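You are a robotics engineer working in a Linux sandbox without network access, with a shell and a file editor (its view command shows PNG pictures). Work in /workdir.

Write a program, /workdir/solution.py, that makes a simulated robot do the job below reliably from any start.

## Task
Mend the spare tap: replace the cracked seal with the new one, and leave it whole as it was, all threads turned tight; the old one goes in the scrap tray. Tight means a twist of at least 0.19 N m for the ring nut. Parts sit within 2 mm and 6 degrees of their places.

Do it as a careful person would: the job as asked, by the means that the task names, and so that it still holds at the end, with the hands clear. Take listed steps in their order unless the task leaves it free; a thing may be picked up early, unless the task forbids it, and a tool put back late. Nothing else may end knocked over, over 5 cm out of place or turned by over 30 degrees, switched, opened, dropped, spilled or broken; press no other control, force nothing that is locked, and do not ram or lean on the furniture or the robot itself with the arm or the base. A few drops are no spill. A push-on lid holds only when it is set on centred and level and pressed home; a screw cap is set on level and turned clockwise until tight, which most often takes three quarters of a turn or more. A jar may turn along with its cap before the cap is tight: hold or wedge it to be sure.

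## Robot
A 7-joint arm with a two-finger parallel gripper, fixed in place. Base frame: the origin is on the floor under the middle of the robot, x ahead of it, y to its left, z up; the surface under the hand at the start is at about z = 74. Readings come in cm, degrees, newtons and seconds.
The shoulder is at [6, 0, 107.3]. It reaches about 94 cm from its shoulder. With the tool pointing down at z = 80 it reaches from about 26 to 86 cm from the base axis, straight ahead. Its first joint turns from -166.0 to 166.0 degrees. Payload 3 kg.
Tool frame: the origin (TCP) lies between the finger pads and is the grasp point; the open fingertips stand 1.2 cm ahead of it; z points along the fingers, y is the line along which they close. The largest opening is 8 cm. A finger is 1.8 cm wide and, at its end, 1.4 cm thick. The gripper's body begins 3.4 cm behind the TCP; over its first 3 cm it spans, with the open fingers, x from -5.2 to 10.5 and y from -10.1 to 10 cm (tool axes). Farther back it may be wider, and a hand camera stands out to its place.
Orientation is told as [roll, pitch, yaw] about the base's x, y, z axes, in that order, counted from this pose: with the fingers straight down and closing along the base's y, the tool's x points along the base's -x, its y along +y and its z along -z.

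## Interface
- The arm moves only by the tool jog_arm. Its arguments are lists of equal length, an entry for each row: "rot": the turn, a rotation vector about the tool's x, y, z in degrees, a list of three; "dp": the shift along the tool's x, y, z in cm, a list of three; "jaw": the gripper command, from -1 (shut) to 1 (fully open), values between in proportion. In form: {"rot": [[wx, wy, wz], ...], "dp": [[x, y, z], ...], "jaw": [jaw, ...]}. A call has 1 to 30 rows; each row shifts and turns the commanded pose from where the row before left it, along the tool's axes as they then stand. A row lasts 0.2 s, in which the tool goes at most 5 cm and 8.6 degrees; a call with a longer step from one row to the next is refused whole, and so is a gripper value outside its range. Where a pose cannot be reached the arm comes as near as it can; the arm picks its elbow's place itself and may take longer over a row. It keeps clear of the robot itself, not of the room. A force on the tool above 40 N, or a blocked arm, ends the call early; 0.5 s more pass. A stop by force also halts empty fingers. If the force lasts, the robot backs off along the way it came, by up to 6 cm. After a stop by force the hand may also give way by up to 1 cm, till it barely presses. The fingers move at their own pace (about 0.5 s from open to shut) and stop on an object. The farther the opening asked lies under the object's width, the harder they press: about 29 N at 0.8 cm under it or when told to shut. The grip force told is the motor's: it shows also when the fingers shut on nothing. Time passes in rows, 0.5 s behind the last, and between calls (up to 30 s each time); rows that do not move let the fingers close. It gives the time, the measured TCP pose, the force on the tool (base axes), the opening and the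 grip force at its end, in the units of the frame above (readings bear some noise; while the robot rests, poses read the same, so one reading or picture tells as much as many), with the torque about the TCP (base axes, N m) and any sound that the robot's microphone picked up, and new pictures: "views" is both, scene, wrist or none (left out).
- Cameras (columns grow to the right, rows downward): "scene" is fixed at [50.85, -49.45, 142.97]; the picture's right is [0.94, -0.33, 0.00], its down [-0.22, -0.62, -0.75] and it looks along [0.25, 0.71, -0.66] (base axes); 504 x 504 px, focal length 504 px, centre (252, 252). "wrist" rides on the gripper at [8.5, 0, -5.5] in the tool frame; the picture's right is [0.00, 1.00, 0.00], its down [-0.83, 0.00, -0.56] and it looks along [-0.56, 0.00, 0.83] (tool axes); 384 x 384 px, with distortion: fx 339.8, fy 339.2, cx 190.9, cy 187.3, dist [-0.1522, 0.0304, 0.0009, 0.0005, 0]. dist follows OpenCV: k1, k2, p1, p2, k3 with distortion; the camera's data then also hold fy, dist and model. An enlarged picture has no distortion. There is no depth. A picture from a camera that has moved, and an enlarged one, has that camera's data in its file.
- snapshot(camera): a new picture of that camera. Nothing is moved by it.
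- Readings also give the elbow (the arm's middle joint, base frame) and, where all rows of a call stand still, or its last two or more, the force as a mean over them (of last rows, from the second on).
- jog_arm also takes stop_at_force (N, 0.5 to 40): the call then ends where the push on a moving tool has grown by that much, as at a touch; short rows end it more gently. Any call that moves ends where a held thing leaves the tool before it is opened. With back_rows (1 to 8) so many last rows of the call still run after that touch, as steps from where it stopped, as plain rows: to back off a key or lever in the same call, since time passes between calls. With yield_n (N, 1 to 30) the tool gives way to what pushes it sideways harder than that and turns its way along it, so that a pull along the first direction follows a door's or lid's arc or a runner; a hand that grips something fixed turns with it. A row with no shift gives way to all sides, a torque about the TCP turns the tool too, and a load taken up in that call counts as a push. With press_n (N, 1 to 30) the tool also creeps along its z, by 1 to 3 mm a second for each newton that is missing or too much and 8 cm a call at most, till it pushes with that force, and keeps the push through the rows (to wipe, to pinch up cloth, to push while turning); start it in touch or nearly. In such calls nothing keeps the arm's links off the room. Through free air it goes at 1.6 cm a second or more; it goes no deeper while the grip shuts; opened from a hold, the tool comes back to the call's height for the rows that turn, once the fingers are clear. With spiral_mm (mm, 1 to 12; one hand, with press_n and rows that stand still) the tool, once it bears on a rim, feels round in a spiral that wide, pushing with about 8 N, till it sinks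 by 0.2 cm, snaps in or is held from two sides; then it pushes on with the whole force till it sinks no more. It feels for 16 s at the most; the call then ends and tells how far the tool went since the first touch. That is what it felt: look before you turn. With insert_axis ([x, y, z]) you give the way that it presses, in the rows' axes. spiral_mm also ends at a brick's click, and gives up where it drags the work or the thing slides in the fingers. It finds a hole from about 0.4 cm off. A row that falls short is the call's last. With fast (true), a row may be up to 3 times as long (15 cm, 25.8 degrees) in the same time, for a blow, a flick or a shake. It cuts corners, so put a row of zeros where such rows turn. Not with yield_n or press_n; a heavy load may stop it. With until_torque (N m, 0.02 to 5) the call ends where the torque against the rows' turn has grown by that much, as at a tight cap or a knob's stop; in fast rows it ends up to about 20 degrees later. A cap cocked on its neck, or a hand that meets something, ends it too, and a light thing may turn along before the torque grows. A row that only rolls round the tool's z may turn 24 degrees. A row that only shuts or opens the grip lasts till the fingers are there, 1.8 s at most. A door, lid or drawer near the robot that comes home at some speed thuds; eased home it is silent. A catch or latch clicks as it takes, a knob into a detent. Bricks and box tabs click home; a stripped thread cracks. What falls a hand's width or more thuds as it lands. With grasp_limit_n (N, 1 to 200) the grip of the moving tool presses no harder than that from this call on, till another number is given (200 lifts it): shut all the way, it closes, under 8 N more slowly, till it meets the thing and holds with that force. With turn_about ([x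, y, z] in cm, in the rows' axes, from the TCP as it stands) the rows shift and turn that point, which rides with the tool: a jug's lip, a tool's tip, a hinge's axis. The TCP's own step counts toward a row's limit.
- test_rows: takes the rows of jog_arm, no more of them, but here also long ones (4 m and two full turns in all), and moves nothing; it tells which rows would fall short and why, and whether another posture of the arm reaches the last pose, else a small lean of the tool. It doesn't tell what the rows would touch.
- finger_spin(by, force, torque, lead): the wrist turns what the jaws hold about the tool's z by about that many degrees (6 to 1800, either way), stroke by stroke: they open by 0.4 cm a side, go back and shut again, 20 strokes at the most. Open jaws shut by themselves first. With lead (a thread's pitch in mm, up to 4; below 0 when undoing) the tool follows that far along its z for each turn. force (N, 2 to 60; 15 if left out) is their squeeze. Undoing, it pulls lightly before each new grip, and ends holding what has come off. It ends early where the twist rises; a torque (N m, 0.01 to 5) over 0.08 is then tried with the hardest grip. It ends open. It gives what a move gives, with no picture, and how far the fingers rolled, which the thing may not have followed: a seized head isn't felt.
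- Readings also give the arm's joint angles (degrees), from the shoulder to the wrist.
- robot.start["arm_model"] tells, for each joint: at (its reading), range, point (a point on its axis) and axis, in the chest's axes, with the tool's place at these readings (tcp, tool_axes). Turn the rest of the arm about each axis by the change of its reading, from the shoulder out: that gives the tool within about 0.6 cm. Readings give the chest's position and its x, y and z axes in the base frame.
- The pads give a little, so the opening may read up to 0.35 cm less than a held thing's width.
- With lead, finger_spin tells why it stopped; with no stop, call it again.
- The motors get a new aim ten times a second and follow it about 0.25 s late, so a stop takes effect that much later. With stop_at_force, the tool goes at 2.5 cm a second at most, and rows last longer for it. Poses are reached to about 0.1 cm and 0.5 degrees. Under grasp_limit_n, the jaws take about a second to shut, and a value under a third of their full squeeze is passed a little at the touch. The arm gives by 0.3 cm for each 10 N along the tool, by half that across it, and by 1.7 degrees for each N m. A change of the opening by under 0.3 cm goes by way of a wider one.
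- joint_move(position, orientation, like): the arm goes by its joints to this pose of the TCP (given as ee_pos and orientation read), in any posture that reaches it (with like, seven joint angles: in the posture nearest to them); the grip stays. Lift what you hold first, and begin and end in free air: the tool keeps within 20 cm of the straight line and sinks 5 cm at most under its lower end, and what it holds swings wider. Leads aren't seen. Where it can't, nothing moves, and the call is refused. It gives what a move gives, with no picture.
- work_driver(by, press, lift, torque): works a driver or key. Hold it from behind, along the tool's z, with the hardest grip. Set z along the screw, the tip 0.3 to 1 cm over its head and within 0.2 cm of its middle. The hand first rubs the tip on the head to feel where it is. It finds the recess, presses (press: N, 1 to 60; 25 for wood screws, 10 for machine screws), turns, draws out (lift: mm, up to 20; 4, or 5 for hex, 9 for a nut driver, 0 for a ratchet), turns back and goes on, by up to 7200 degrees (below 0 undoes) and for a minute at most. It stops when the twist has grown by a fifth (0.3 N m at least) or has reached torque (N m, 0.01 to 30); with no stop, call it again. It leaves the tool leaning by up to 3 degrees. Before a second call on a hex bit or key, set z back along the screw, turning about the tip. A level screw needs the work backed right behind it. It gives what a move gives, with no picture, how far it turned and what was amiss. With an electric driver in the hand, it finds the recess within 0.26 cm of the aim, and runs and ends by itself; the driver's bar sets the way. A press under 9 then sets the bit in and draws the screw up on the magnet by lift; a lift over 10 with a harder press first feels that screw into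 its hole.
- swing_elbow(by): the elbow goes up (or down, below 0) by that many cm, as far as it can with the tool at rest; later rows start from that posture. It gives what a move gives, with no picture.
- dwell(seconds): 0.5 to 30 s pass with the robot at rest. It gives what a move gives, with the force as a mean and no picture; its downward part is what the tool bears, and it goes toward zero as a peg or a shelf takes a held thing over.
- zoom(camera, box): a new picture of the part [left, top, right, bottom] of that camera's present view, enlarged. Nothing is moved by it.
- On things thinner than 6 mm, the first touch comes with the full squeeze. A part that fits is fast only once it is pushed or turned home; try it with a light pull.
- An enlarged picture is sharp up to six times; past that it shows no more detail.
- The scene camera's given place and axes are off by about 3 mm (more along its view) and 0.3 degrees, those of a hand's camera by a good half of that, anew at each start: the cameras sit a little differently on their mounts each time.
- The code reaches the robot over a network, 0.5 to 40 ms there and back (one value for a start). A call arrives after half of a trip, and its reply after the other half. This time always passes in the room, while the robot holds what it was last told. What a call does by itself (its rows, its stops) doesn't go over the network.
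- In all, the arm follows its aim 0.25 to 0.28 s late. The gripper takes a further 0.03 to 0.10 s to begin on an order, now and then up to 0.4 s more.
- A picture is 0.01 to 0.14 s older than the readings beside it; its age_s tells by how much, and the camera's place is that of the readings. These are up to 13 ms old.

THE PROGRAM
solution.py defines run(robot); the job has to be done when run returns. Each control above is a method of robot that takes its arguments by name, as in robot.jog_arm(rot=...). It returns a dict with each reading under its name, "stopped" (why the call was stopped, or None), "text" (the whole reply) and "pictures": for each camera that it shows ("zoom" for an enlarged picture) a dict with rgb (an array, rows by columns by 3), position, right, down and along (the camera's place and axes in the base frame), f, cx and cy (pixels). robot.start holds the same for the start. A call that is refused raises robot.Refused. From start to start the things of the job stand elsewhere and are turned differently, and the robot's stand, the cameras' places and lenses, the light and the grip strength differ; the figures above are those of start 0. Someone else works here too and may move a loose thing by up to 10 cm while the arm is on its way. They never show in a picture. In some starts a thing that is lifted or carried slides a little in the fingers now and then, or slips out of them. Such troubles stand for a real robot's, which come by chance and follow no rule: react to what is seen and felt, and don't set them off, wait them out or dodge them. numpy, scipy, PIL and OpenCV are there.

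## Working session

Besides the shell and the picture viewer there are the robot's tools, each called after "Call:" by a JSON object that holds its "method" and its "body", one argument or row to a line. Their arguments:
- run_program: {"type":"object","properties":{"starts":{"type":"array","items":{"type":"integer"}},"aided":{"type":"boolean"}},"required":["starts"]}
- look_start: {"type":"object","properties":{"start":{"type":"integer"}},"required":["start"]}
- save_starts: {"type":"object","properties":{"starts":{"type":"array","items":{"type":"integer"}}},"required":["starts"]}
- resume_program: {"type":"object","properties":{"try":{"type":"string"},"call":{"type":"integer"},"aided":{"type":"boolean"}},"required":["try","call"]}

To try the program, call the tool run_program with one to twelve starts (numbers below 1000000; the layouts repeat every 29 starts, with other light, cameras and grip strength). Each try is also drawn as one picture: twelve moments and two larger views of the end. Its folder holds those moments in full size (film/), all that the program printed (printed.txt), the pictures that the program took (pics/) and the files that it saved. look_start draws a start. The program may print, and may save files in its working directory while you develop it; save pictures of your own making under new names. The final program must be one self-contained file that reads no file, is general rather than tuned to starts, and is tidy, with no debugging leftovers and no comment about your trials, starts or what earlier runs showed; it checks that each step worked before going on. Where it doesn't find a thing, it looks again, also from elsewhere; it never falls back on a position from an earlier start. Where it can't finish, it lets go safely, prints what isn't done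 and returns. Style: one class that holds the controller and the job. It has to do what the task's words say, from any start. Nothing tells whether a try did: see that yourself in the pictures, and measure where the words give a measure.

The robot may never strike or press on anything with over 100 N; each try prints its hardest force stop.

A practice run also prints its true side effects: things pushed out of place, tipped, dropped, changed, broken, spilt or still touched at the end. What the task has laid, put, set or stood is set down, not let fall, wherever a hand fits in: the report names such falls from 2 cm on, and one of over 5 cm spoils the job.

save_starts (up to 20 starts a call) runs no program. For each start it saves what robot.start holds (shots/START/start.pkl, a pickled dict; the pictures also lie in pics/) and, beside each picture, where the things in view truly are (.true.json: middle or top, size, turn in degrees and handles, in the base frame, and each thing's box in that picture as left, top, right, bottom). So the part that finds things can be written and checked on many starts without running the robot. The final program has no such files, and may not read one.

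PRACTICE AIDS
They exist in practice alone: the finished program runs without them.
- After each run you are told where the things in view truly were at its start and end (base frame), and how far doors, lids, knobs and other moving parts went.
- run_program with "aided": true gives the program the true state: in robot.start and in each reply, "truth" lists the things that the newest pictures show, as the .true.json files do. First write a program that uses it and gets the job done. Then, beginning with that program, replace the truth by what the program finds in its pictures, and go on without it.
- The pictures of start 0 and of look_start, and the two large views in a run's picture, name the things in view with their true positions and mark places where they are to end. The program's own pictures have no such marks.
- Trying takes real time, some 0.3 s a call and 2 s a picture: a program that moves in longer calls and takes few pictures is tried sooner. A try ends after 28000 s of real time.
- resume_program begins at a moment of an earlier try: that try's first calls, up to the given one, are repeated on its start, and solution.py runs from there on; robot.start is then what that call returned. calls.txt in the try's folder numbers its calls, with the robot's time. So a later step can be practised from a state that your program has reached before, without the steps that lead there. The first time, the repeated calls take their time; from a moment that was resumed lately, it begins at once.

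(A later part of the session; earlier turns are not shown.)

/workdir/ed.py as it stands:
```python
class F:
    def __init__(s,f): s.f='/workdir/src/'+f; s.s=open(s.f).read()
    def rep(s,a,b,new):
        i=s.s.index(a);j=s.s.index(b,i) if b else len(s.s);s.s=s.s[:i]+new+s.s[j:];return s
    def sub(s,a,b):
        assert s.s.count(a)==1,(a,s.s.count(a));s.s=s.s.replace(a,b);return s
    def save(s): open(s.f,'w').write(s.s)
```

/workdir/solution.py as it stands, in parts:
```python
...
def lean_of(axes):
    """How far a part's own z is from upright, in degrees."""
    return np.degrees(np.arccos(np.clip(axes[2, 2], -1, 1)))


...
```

Call:
{"method": "run_program", "body": {
  "starts": [2001,2030,2012,2013,2014,2015,2016,2017,2018,2019,2020,2021],
  "aided": true
}}

```text
start 2001: the program ran to its end; ended at 596 s after 399 calls; force stops 0; side effects: none; picture: runs/061_start2001/film.png
truly, at the start (base frame, cm): tap body middle [76.7, 27.7, 82.2], turned -39.0 degrees; new seal middle [69.3, -14.2, 74.5], turned -44.0 degrees; tap spout middle [72.8, 22.9, 82.7], turned -39.0 degrees; glide ring middle [76.6, 27.7, 85.0], turned -39.0 degrees; cover ring middle [76.7, 27.7, 87.9], turned -39.0 degrees; tap lever middle [74.9, 25.6, 90.0], turned -39.0 degrees; ring nut middle [76.7, 27.7, 86.4], turned -39.0 degrees; cracked seal middle [76.7, 27.7, 79.0], turned -39.0 degrees; scrap top [71.7, 8.6, 74.4], turned 107.0 degrees; scrap tray middle [71.7, 8.6, 75.2], turned 107.0 degrees
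truly, at the end (base frame, cm): tap body middle [76.7, 27.7, 82.2], turned -39.0 degrees; new seal middle [76.7, 27.7, 79.0], turned -43.0 degrees; tap spout middle [72.7, 23.1, 82.7], turned -41.0 degrees; glide ring middle [76.8, 27.7, 85.0], turned -40.0 degrees; cover ring middle [76.6, 27.7, 87.9], turned -38.0 degrees; tap lever middle [74.9, 25.6, 90.0], turned -39.0 degrees; ring nut middle [76.7, 27.7, 86.4], turned -44.0 degrees; cracked seal middle [71.2, 9.1, 74.9], turned -25.0 degrees; scrap top [71.7, 8.6, 74.4], turned 107.0 degrees; scrap tray middle [71.7, 8.6, 75.2], turned 107.0 degrees; leaflet middle [103.9, 10.1, 87.3], turned -93.0 degrees
The tap is whole again with its new seal, and the old seal lies in the tray.

start 2030: the program ran to its end; ended at 614 s after 412 calls; force stops 0; side effects: none; picture: runs/061_start2030/film.png
truly, at the start (base frame, cm): tap body middle [76.7, 27.7, 82.2], turned -39.0 degrees; new seal middle [69.3, -14.1, 74.5], turned -44.0 degrees; tap spout middle [72.7, 22.9, 82.7], turned -39.0 degrees; glide ring middle [76.6, 27.7, 85.0], turned -39.0 degrees; cover ring middle [76.7, 27.7, 87.9], turned -39.0 degrees; tap lever middle [74.9, 25.6, 90.0], turned -39.0 degrees; ring nut middle [76.7, 27.7, 86.4], turned -39.0 degrees; cracked seal middle [76.7, 27.7, 79.0], turned -39.0 degrees; scrap top [71.7, 8.6, 74.4], turned 107.0 degrees
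truly, at the end (base frame, cm): tap body middle [76.6, 27.7, 82.2], turned -40.0 degrees; new seal middle [76.6, 27.7, 79.0], turned -13.0 degrees; tap spout middle [72.7, 22.9, 82.7], turned -40.0 degrees; glide ring middle [76.7, 27.6, 85.0], turned -41.0 degrees; cover ring middle [76.6, 27.6, 87.9], turned -40.0 degrees; tap lever middle [74.9, 25.5, 90.0], turned -40.0 degrees; ring nut middle [76.6, 27.7, 86.4], turned -59.0 degrees; cracked seal middle [72.4, 9.4, 74.9], turned -47.0 degrees; scrap top [72.1, 8.9, 74.4], turned 107.0 degrees; scrap tray middle [72.1, 8.9, 75.2], turned 107.0 degrees; leaflet middle [103.9, 10.2, 87.3], turned -93.0 degrees
The tap is whole again with its new seal, and the old seal lies in the tray.

start 2012: the program ran to its end; ended at 591 s after 384 calls; force stops 0; side effects: none; picture: runs/061_start2012/film.png
truly, at the start (base frame, cm): tap body middle [16.8, 66.2, 82.2], turned -104.0 degrees; new seal middle [28.7, 51.5, 74.5], turned 141.0 degrees; tap spout middle [10.7, 67.6, 82.7], turned -104.0 degrees; glide ring middle [16.7, 66.2, 85.0], turned -104.0 degrees; cover ring middle [16.8, 66.2, 87.9], turned -104.0 degrees; tap lever middle [14.1, 66.8, 90.0], turned -104.0 degrees; ring nut middle [16.8, 66.2, 86.4], turned -104.0 degrees; cracked seal middle [16.8, 66.2, 79.0], turned -104.0 degrees; scrap top [41.2, 60.5, 74.4], turned -34.0 degrees; soap bottle middle [48.8, 36.1, 79.4], turned -45.0 degrees; pump collar middle [44.5, 27.6, 75.4], turned -45.0 degrees
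truly, at the end (base frame, cm): tap body middle [16.8, 66.1, 82.2], turned -104.0 degrees; new seal middle [16.8, 66.1, 79.0], turned 80.0 degrees; tap spout middle [10.8, 67.7, 82.7], turned -105.0 degrees; glide ring middle [16.8, 66.1, 85.0], turned -105.0 degrees; cover ring middle [16.8, 66.1, 87.9], turned -103.0 degrees; tap lever middle [14.1, 66.8, 90.0], turned -104.0 degrees; ring nut middle [16.8, 66.1, 86.4], turned -58.0 degrees; cracked seal middle [40.4, 60.3, 74.9], turned -125.0 degrees; scrap top [41.2, 60.6, 74.4], turned -34.0 degrees; scrap tray middle [41.2, 60.6, 75.2], turned -34.0 degrees
The tap is whole again with its new seal, and the old seal lies in the tray.

start 2013: the program ran to its end; ended at 649 s after 440 calls; force stops 0; side effects: none; picture: runs/061_start2013/film.png
truly, at the start (base frame, cm): tap body middle [70.2, 22.4, 82.2], turned -51.0 degrees; new seal middle [51.5, -0.4, 74.5], turned -95.0 degrees; tap spout middle [65.4, 18.5, 82.7], turned -51.0 degrees; glide ring middle [70.2, 22.4, 85.0], turned -51.0 degrees; cover ring middle [70.2, 22.4, 87.9], turned -51.0 degrees; tap lever middle [68.0, 20.7, 90.0], turned -51.0 degrees; ring nut middle [70.2, 22.4, 86.4], turned -51.0 degrees; cracked seal middle [70.2, 22.4, 79.0], turned -51.0 degrees; scrap top [70.2, -4.2, 74.4], turned -36.0 degrees; pump collar middle [51.0, -37.0, 75.4], turned -90.0 degrees; soap bottle middle [60.0, -34.0, 79.4], turned -90.0 degrees
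truly, at the end (base frame, cm): tap body middle [70.2, 22.4, 82.2], turned -51.0 degrees; new seal middle [70.3, 22.4, 79.0], turned -113.0 degrees; tap spout middle [65.4, 18.7, 82.7], turned -53.0 degrees; glide ring middle [70.3, 22.4, 85.0], turned -53.0 degrees; cover ring middle [70.3, 22.4, 87.9], turned -51.0 degrees; tap lever middle [68.1, 20.7, 90.0], turned -51.0 degrees; ring nut middle [70.2, 22.4, 86.4], turned -61.0 degrees; cracked seal middle [69.7, -3.7, 74.9], turned -43.0 degrees; scrap top [70.2, -4.2, 74.4], turned -36.0 degrees; scrap tray middle [70.2, -4.2, 75.2], turned -36.0 degrees; leaflet middle [95.8, 8.7, 87.3], turned -83.0 degrees
Trying to fit the new seal: the hand met something on its way down to the new seal
The tap is whole again with its new seal, and the old seal lies in the tray.

start 2014: the program ran to its end; ended at 609 s after 404 calls; force stops 0; side effects: none; picture: runs/061_start2014/film.png
truly, at the start (base frame, cm): tap body middle [71.4, 12.5, 82.2], turned -97.0 degrees; new seal middle [50.0, -1.2, 74.5], turned -116.0 degrees; tap spout middle [65.3, 13.2, 82.7], turned -97.0 degrees; glide ring middle [71.4, 12.5, 85.0], turned -97.0 degrees; cover ring middle [71.4, 12.5, 87.9], turned -97.0 degrees; tap lever middle [68.7, 12.8, 90.0], turned -97.0 degrees; ring nut middle [71.4, 12.5, 86.4], turned -97.0 degrees; cracked seal middle [71.4, 12.5, 79.0], turned -97.0 degrees; scrap top [68.2, -9.2, 74.4], turned -118.0 degrees
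truly, at the end (base frame, cm): tap body middle [71.4, 12.5, 82.2], turned -97.0 degrees; new seal middle [71.5, 12.5, 79.0], turned -105.0 degrees; tap spout middle [65.4, 13.4, 82.7], turned -99.0 degrees; glide ring middle [71.5, 12.4, 85.0], turned -98.0 degrees; cover ring middle [71.4, 12.4, 87.9], turned -98.0 degrees; tap lever middle [68.7, 12.8, 90.0], turned -97.0 degrees; ring nut middle [71.4, 12.5, 86.4], turned -99.0 degrees; cracked seal middle [67.7, -8.7, 74.9], turned -103.0 degrees; scrap top [68.2, -9.2, 74.4], turned -118.0 degrees; scrap tray middle [68.2, -9.2, 75.2], turned -118.0 degrees; leaflet middle [95.8, 4.6, 87.3], turned -100.0 degrees
solution.py:950: RuntimeWarning: invalid value encountered in arccos
  slant = np.degrees(np.arccos(-self.in_hand[1][2, 2]))
The tap is whole again with its new seal, and the old seal lies in the tray.

start 2015: the program ran to its end; ended at 589 s after 383 calls; force stops 0; side effects: none; picture: runs/061_start2015/film.png
truly, at the start (base frame, cm): tap body middle [59.8, 30.8, 82.2], turned -48.0 degrees; new seal middle [49.1, 10.1, 74.5], turned 102.0 degrees; tap spout middle [55.1, 26.7, 82.7], turned -48.0 degrees; glide ring middle [59.7, 30.8, 85.0], turned -48.0 degrees; cover ring middle [59.8, 30.8, 87.9], turned -48.0 degrees; tap lever middle [57.7, 28.9, 90.0], turned -48.0 degrees; ring nut middle [59.8, 30.8, 86.4], turned -48.0 degrees; cracked seal middle [59.7, 30.8, 79.0], turned -48.0 degrees; scrap top [62.5, 1.7, 74.4], turned -72.0 degrees
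truly, at the end (base frame, cm): tap body middle [59.8, 30.8, 82.2], turned -48.0 degrees; new seal middle [59.8, 30.8, 79.0], turned -48.0 degrees; tap spout middle [55.2, 26.7, 82.7], turned -48.0 degrees; glide ring middle [59.8, 30.8, 85.0], turned -50.0 degrees; cover ring middle [59.8, 30.9, 87.9], turned -48.0 degrees; tap lever middle [57.7, 28.9, 90.0], turned -48.0 degrees; ring nut middle [59.8, 30.8, 86.4], turned -59.0 degrees; cracked seal middle [61.9, 2.2, 74.9], turned -32.0 degrees; scrap top [62.6, 1.7, 74.4], turned -72.0 degrees; scrap tray middle [62.6, 1.7, 75.2], turned -72.0 degrees; leaflet middle [82.7, 7.5, 87.3], turned -93.0 degrees
The tap is whole again with its new seal, and the old seal lies in the tray.

start 2016: the program ran to its end; ended at 640 s after 427 calls; force stops 0; side effects: none; picture: runs/061_start2016/film.png
truly, at the start (base frame, cm): tap body middle [56.5, 54.7, 82.2], turned -56.0 degrees; new seal middle [52.5, 30.8, 74.5], turned 141.0 degrees; tap spout middle [51.3, 51.2, 82.7], turned -56.0 degrees; glide ring middle [56.4, 54.6, 85.0], turned -56.0 degrees; cover ring middle [56.5, 54.7, 87.9], turned -56.0 degrees; tap lever middle [54.2, 53.1, 90.0], turned -56.0 degrees; ring nut middle [56.5, 54.7, 86.4], turned -56.0 degrees; cracked seal middle [56.5, 54.7, 79.0], turned -56.0 degrees; scrap top [64.7, 36.2, 74.4], turned -89.0 degrees; soap bottle middle [50.0, 11.0, 79.4], turned -90.0 degrees; pump collar middle [41.0, 8.0, 75.4], turned -90.0 degrees; pump spring middle [58.0, 4.7, 76.7], turned -90.0 degrees; sponge fin middle [57.2, -0.5, 79.9], turned -90.0 degrees; pump head middle [41.1, -1.5, 75.1], turned -90.0 degrees; neck seal middle [49.0, 0.0, 74.4], turned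 -90.0 degrees; pump barrel middle [64.0, -0.5, 81.4], turned -90.0 degrees
truly, at the end (base frame, cm): tap body middle [56.5, 54.7, 82.2], turned -56.0 degrees; new seal middle [56.5, 54.7, 79.0], turned 150.0 degrees; tap spout middle [51.4, 51.2, 82.7], turned -56.0 degrees; glide ring middle [56.5, 54.7, 85.0], turned -56.0 degrees; cover ring middle [56.5, 54.6, 87.9], turned -127.0 degrees; tap lever middle [54.2, 53.1, 90.0], turned -56.0 degrees; ring nut middle [56.5, 54.7, 86.4], turned -130.0 degrees; cracked seal middle [63.9, 36.3, 74.9], turned -71.0 degrees; scrap top [64.7, 36.2, 74.4], turned -89.0 degrees; scrap tray middle [64.7, 36.2, 75.2], turned -89.0 degrees; soap bottle middle [50.0, 11.0, 79.4], turned -90.0 degrees
Trying to put back the cover: the fingers shut to 0.1 cm instead of on the cover
The tap is whole again with its new seal, and the old seal lies in the tray.

start 2017: the program ran to its end; ended at 632 s after 426 calls; force stops 0; side effects: none; picture: runs/061_start2017/film.png
truly, at the start (base frame, cm): tap body middle [62.5, 17.0, 82.2], turned -140.0 degrees; new seal middle [56.8, 1.8, 74.5], turned 100.0 degrees; tap spout middle [58.5, 21.8, 82.7], turned -140.0 degrees; glide ring middle [62.4, 17.1, 85.0], turned -140.0 degrees; cover ring middle [62.5, 17.0, 87.9], turned -140.0 degrees; tap lever middle [60.7, 19.2, 90.0], turned -140.0 degrees; ring nut middle [62.5, 17.0, 86.4], turned -140.0 degrees; cracked seal middle [62.5, 17.0, 79.0], turned -140.0 degrees; scrap top [67.8, -9.9, 74.4], turned -90.0 degrees
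truly, at the end (base frame, cm): tap body middle [62.5, 17.0, 82.2], turned -140.0 degrees; new seal middle [62.5, 17.0, 79.0], turned 24.0 degrees; tap spout middle [58.5, 21.7, 82.7], turned -140.0 degrees; glide ring middle [62.5, 16.9, 85.0], turned -141.0 degrees; cover ring middle [62.5, 17.0, 87.9], turned -141.0 degrees; tap lever middle [60.7, 19.2, 90.0], turned -140.0 degrees; ring nut middle [62.5, 17.0, 86.4], turned 166.0 degrees; cracked seal middle [67.5, -9.2, 74.9], turned -153.0 degrees; scrap top [67.8, -9.9, 74.4], turned -90.0 degrees; leaflet middle [93.0, 18.6, 87.3], turned -106.0 degrees; scrap tray middle [67.8, -9.9, 75.2], turned -90.0 degrees
The tap is whole again with its new seal, and the old seal lies in the tray.

start 2018: the program ran to its end; ended at 600 s after 395 calls; force stops 0; side effects: none; picture: runs/061_start2018/film.png
truly, at the start (base frame, cm): tap body middle [76.2, 13.5, 82.2], turned -75.0 degrees; new seal middle [54.6, 12.1, 74.5], turned 113.0 degrees; tap spout middle [70.1, 12.0, 82.7], turned -75.0 degrees; glide ring middle [76.1, 13.5, 85.0], turned -75.0 degrees; cover ring middle [76.2, 13.5, 87.9], turned -75.0 degrees; tap lever middle [73.5, 12.8, 90.0], turned -75.0 degrees; ring nut middle [76.2, 13.5, 86.4], turned -75.0 degrees; cracked seal middle [76.2, 13.5, 79.0], turned -75.0 degrees; scrap top [70.8, -8.0, 74.4], turned -74.0 degrees
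truly, at the end (base frame, cm): tap body middle [76.2, 13.5, 82.2], turned -76.0 degrees; new seal middle [76.2, 13.6, 79.0], turned 127.0 degrees; tap spout middle [70.2, 12.1, 82.7], turned -77.0 degrees; glide ring middle [76.2, 13.5, 85.0], turned -78.0 degrees; cover ring middle [76.2, 13.5, 87.9], turned -75.0 degrees; tap lever middle [73.5, 12.8, 90.0], turned -75.0 degrees; ring nut middle [76.2, 13.5, 86.4], turned 111.0 degrees; cracked seal middle [70.5, -7.4, 74.9], turned -90.0 degrees; scrap top [70.8, -8.0, 74.4], turned -74.0 degrees; scrap tray middle [70.8, -8.0, 75.2], turned -74.0 degrees; leaflet middle [100.0, 14.6, 87.3], turned -94.0 degrees
The tap is whole again with its new seal, and the old seal lies in the tray.

start 2019: the program ran to its end; ended at 612 s after 414 calls; force stops 0; side effects: none; picture: runs/061_start2019/film.png
truly, at the start (base frame, cm): tap body middle [68.8, 23.8, 82.2], turned -146.0 degrees; new seal middle [62.0, 9.3, 74.5], turned -102.0 degrees; tap spout middle [65.3, 28.9, 82.7], turned -146.0 degrees; glide ring middle [68.8, 23.8, 85.0], turned -146.0 degrees; cover ring middle [68.8, 23.8, 87.9], turned -146.0 degrees; tap lever middle [67.2, 26.1, 90.0], turned -146.0 degrees; ring nut middle [68.8, 23.8, 86.4], turned -146.0 degrees; cracked seal middle [68.8, 23.8, 79.0], turned -146.0 degrees; scrap top [77.6, 3.9, 74.4], turned -102.0 degrees
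truly, at the end (base frame, cm): tap body middle [68.8, 23.8, 82.2], turned -146.0 degrees; new seal middle [68.8, 23.8, 79.0], turned 174.0 degrees; tap spout middle [65.3, 28.8, 82.7], turned -146.0 degrees; glide ring middle [68.8, 23.7, 85.0], turned -147.0 degrees; cover ring middle [68.9, 23.8, 87.9], turned -146.0 degrees; tap lever middle [67.2, 26.1, 90.0], turned -146.0 degrees; ring nut middle [68.8, 23.8, 86.4], turned -122.0 degrees; cracked seal middle [77.1, 4.1, 74.9], turned -146.0 degrees; scrap top [77.7, 3.9, 74.4], turned -102.0 degrees; scrap tray middle [77.7, 3.9, 75.2], turned -102.0 degrees
The tap is whole again with its new seal, and the old seal lies in the tray.

start 2020: the program ran to its end; ended at 615 s after 416 calls; force stops 0; side effects: none; picture: runs/061_start2020/film.png
truly, at the start (base frame, cm): tap body middle [72.3, 11.5, 82.2], turned -101.0 degrees; new seal middle [57.8, -0.7, 74.5], turned -98.0 degrees; tap spout middle [66.2, 12.7, 82.7], turned -101.0 degrees; glide ring middle [72.3, 11.5, 85.0], turned -101.0 degrees; cover ring middle [72.3, 11.5, 87.9], turned -101.0 degrees; tap lever middle [69.6, 12.1, 90.0], turned -101.0 degrees; ring nut middle [72.3, 11.5, 86.4], turned -101.0 degrees; cracked seal middle [72.3, 11.5, 79.0], turned -101.0 degrees; scrap top [54.6, 11.6, 74.4], turned 173.0 degrees; scrap tray middle [54.6, 11.6, 75.2], turned 173.0 degrees
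truly, at the end (base frame, cm): tap body middle [72.3, 11.5, 82.2], turned -101.0 degrees; new seal middle [72.3, 11.5, 79.0], turned 140.0 degrees; tap spout middle [66.3, 12.7, 82.7], turned -102.0 degrees; glide ring middle [72.4, 11.5, 85.0], turned -102.0 degrees; cover ring middle [72.4, 11.6, 87.9], turned -101.0 degrees; tap lever middle [69.6, 12.1, 90.0], turned -101.0 degrees; ring nut middle [72.3, 11.5, 86.4], turned 125.0 degrees; cracked seal middle [53.9, 12.0, 74.9], turned -83.0 degrees; scrap top [54.7, 11.6, 74.4], turned 173.0 degrees; scrap tray middle [54.7, 11.6, 75.2], turned 173.0 degrees; leaflet middle [96.4, 7.3, 87.3], turned -90.0 degrees
The tap is whole again with its new seal, and the old seal lies in the tray.

start 2021: the program ran to its end; ended at 590 s after 396 calls; force stops 0; side effects: none; picture: runs/061_start2021/film.png
truly, at the start (base frame, cm): tap body middle [65.6, 18.9, 82.2], turned -86.0 degrees; new seal middle [59.5, -15.7, 74.5], turned -16.0 degrees; tap spout middle [59.4, 18.5, 82.7], turned -86.0 degrees; glide ring middle [65.5, 18.9, 85.0], turned -86.0 degrees; cover ring middle [65.6, 18.9, 87.9], turned -86.0 degrees; tap lever middle [62.8, 18.7, 90.0], turned -86.0 degrees; ring nut middle [65.6, 18.9, 86.4], turned -86.0 degrees; cracked seal middle [65.6, 18.9, 79.0], turned -86.0 degrees; scrap top [66.3, -2.0, 74.4], turned 84.0 degrees; scrap tray middle [66.3, -2.0, 75.2], turned 84.0 degrees
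truly, at the end (base frame, cm): tap body middle [65.6, 18.9, 82.2], turned -86.0 degrees; new seal middle [65.6, 18.8, 79.0], turned -11.0 degrees; tap spout middle [59.5, 18.4, 82.7], turned -86.0 degrees; glide ring middle [65.7, 18.8, 85.0], turned -87.0 degrees; cover ring middle [65.6, 19.0, 87.9], turned -86.0 degrees; tap lever middle [62.8, 18.7, 90.0], turned -86.0 degrees; ring nut middle [65.6, 18.9, 86.4], turned -111.0 degrees; cracked seal middle [65.9, -1.7, 74.9], turned -92.0 degrees; scrap top [66.3, -2.0, 74.4], turned 84.0 degrees; scrap tray middle [66.3, -2.0, 75.2], turned 84.0 degrees; leaflet middle [94.7, 16.5, 87.3], turned -88.0 degrees
The tap is whole again with its new seal, and the old seal lies in the tray.
```

```bash
cd /workdir && grep -n "arccos" src/e_class.py && grep -n "def lean_of" -A8 src/*.py && cat build.sh
```

```text
417:        slant = np.degrees(np.arccos(-self.in_hand[1][2, 2]))
src/b_geom.py:27:def lean_of(axes):
src/b_geom.py-28-    """How far a part's own z is from upright, in degrees."""
src/b_geom.py-29-    return np.degrees(np.arccos(np.clip(axes[2, 2], -1, 1)))
src/b_geom.py-30-
src/b_geom.py-31-
src/b_geom.py-32-def at_height(point, z):
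src/b_geom.py-33-    return np.array([point[0], point[1], z], float)
src/b_geom.py-34-
src/b_geom.py-35-
#!/bin/bash
cd /workdir; cat src/a_head.py src/b_geom.py src/c_vision.py src/d_parts.py src/e_class.py > tap.py
if [ "$1" = dev ]; then cat tap.py src/dev.py $2 > solution.py; else cp tap.py solution.py; fi
python3 -m pyflakes tap.py 2>/dev/null; python3 -c "import ast;ast.parse(open('/workdir/solution.py').read())"
```

```bash
cd /workdir && grep -n "def parking_place" -A60 src/e_class.py
```

```text
415:    def parking_place(self):
416-        """A pose on the table for the held part. A seal in a nearly level hand is set on its edge."""
417-        slant = np.degrees(np.arccos(-self.in_hand[1][2, 2]))
418-        attitude, swings = turn('y', 45 - slant) if slant > 50 else LEVEL, range(-60, 61, 20)
419-        azimuth = azimuth_of(self.held_pose()[1][:, 0])
420-        poses = [(depth_of(self.held, attitude) * UP, turn('z', azimuth + swing) @ attitude) for swing in swings]
421-        option, spot = self.roomy_place([(abs(swing) / 80, placed(footprint(self.held), pose), [self.tool_for(pose)])
422-                                         for swing, pose in zip(swings, poses)], self.held == 'spout' and not self.dressed)
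423-        return spot + poses[option][0], poses[option][1]
424-
425-    # ---- finding things
426-
427-    def seat(self, name):
428-        origin, axes = self.poses['body']
429-        return origin + PARTS[name]['seat'] * UP, axes
430-
431-    def on_tap(self, name):
432-        return name not in self.lost and np.linalg.norm((self.poses[name][0] - self.poses['body'][0])[:2]) < 1.5
433-
434-    def held_pose(self):
435-        return self.p + self.R @ self.in_hand[0], self.R @ self.in_hand[1]
436-
437-    def tool_for(self, pose):
438-        """The tool pose that brings the held part to a pose."""
439-        R = pose[1] @ self.in_hand[1].T
440-        return pose[0] - R @ self.in_hand[0], R
441-
442-    def spot(self, views):
443-        """The tray's likeliest pose and the tap's likeliest poses, roughly, from wide views."""
444-        bare = dark = red = np.zeros((len(GRID), len(GRID)))
445-        for view in views:
446-            table, colour = table_mask(view), log_colour(view, 1.0)
447-            if table.any():
448-                r, g, b = np.moveaxis(colour - np.median(colour[table], axis=0), 2, 0)
449-                grey = (g < -0.25) & (abs(r - g - 0.1) < 0.3) & (abs(b - g - 0.15) < 0.3)
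450-                bare = np.maximum(bare, to_map(view, table, self.table))
451-                dark = np.maximum(dark, to_map(view, grey, self.table + PLATE_TOP))
452-                red = np.maximum(red, to_map(view, (r - g > 0.6) & (g - b < 0.25), self.table + 1.5))
453-        tray = best_rectangles(red * (1 - bare), bare, 13, 11, 1)[0]
454-        plates = best_rectangles(dark * (1 - bare), bare, 12, 16, 4)
455-        plates.sort(key=lambda plate: max(0, np.linalg.norm(plate[0] - tray[0]) - 28) / 40 * (tray[2] > 0.2) - plate[2])
456-        poses = [(at_height(centre, self.table), turn('z', angle)) for centre, angle, _ in [tray] + plates]
457-        return poses[0] if tray[2] > 0.2 else None, poses[1:]
458-
459-    def overview(self, bearings):
460-        """Pictures from high up along some bearings, and one of the fixed camera."""
461-        views = []
462-        for bearing in bearings:
463-            self.travel(at_height(self.shoulder + 40 * heading(min(bearing, LEFTMOST)), self.table + 50), hand(bearing))
464-            views.append(self.photo())
465-        return views + [self.view(self.robot.snapshot(camera='scene')['pictures']['scene'], on_hand=False)]
466-
467-    def spot_lever(self, plates):
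468-        """The rough pose of the lever, if it stands over one of the places that look like the tap's plate."""
469-        for (origin, _), swing in product(plates, (0, 50)):
470-            top = origin + DOTS_TOP * UP
471-            self.look_from(top, 24, swing)
472-            lever = self.lever_from_dots(self.close_up(top, 7), origin + PARTS['lever']['seat'] * UP, 5)
473-            if lever:
474-                return lever
475-
```

```bash
cd /workdir && PYTHONPATH=.:$PYTHONPATH python3 - <<'E'
from ed import F
F('e_class.py').sub("slant = np.degrees(np.arccos(-self.in_hand[1][2, 2]))","slant = 180 - lean_of(self.in_hand[1])").save()
E
./build.sh && grep -n "slant = " solution.py && wc -l solution.py && md5sum solution.py && cp solution.py solution_v7.txt && rm -rf src_v7 && cp -r src src_v7 && diff solution_v6.txt solution.py; grep -n "open(\|truth\|log(" solution.py | head -20
```

```text
950:        slant = 180 - lean_of(self.in_hand[1])
1866 solution.py
3f3c1cb0481271fde6844c74ae99cb10  solution.py
735c735,736
<                 break
---
>                 bow = np.linalg.norm([tcp for tcp, _ in path] - np.linspace(self.p, top, len(path)), axis=1).max()
>                 return self.swing(top, R, joints) or (bow < 20 and self.swing_in_legs(joints))
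738a740,744
>     def swing_in_legs(self, goal):
>         """Goes to a posture in three legs, leaving out those that are refused. Returns whether it arrived."""
>         done = [self.swing(*self.forward(joints)[:2], joints) for joints in np.linspace(self.joints, goal, 4)[1:]]
>         return done[-1]
> 
753c759
<         stood upright to get past; the postures on that way that are refused are left out."""
---
>         stood upright to get past."""
760,761c766
<             for joints in np.linspace(self.joints, goal, 4)[1:]:
<                 self.swing(*self.forward(joints)[:2], joints)
---
>             self.swing_in_legs(goal)
934,935c939,940
<             merit = np.minimum(room, 4) + np.minimum(gap, 4) + openness[cells(spots)] - remote - cost
<             for index in np.argsort(-merit)[:4]:
---
>             merit = np.minimum(room, 4) + np.minimum(gap, 4) + 3 * np.minimum(gap, 0) + openness[cells(spots)] - remote - cost
>             for index in sorted(np.flatnonzero(room > 1), key=lambda index: -merit[index])[:4]:
937c942
<                 if room[index] > 1 and strain < np.inf:
---
>                 if strain < np.inf:
945c950
<         slant = np.degrees(np.arccos(-self.in_hand[1][2, 2]))
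---
>         slant = 180 - lean_of(self.in_hand[1])
152:    return np.log(cv2.GaussianBlur(view['rgb'].astype(np.float32), (0, 0), blur) + 8)
768:    def open(self, opening=8.0):
1268:        self.open(8 if self.on_tap(name) and 'seal' in name else self.opening(name))
1331:        self.open(opening)
1368:        self.open(opening)
1455:        self.open(min(8.0, self.width + 2))
1479:        self.open(opening)
1508:            self.open(self.opening('spout'))
1511:            self.open(PARTS['spout']['width'] + 0.4)
1516:            self.open(self.opening('spout'))
1582:        self.open()
1589:            self.open()
1694:            self.open()
1832:        self.open(min(8.0, self.width + 2.5))
```

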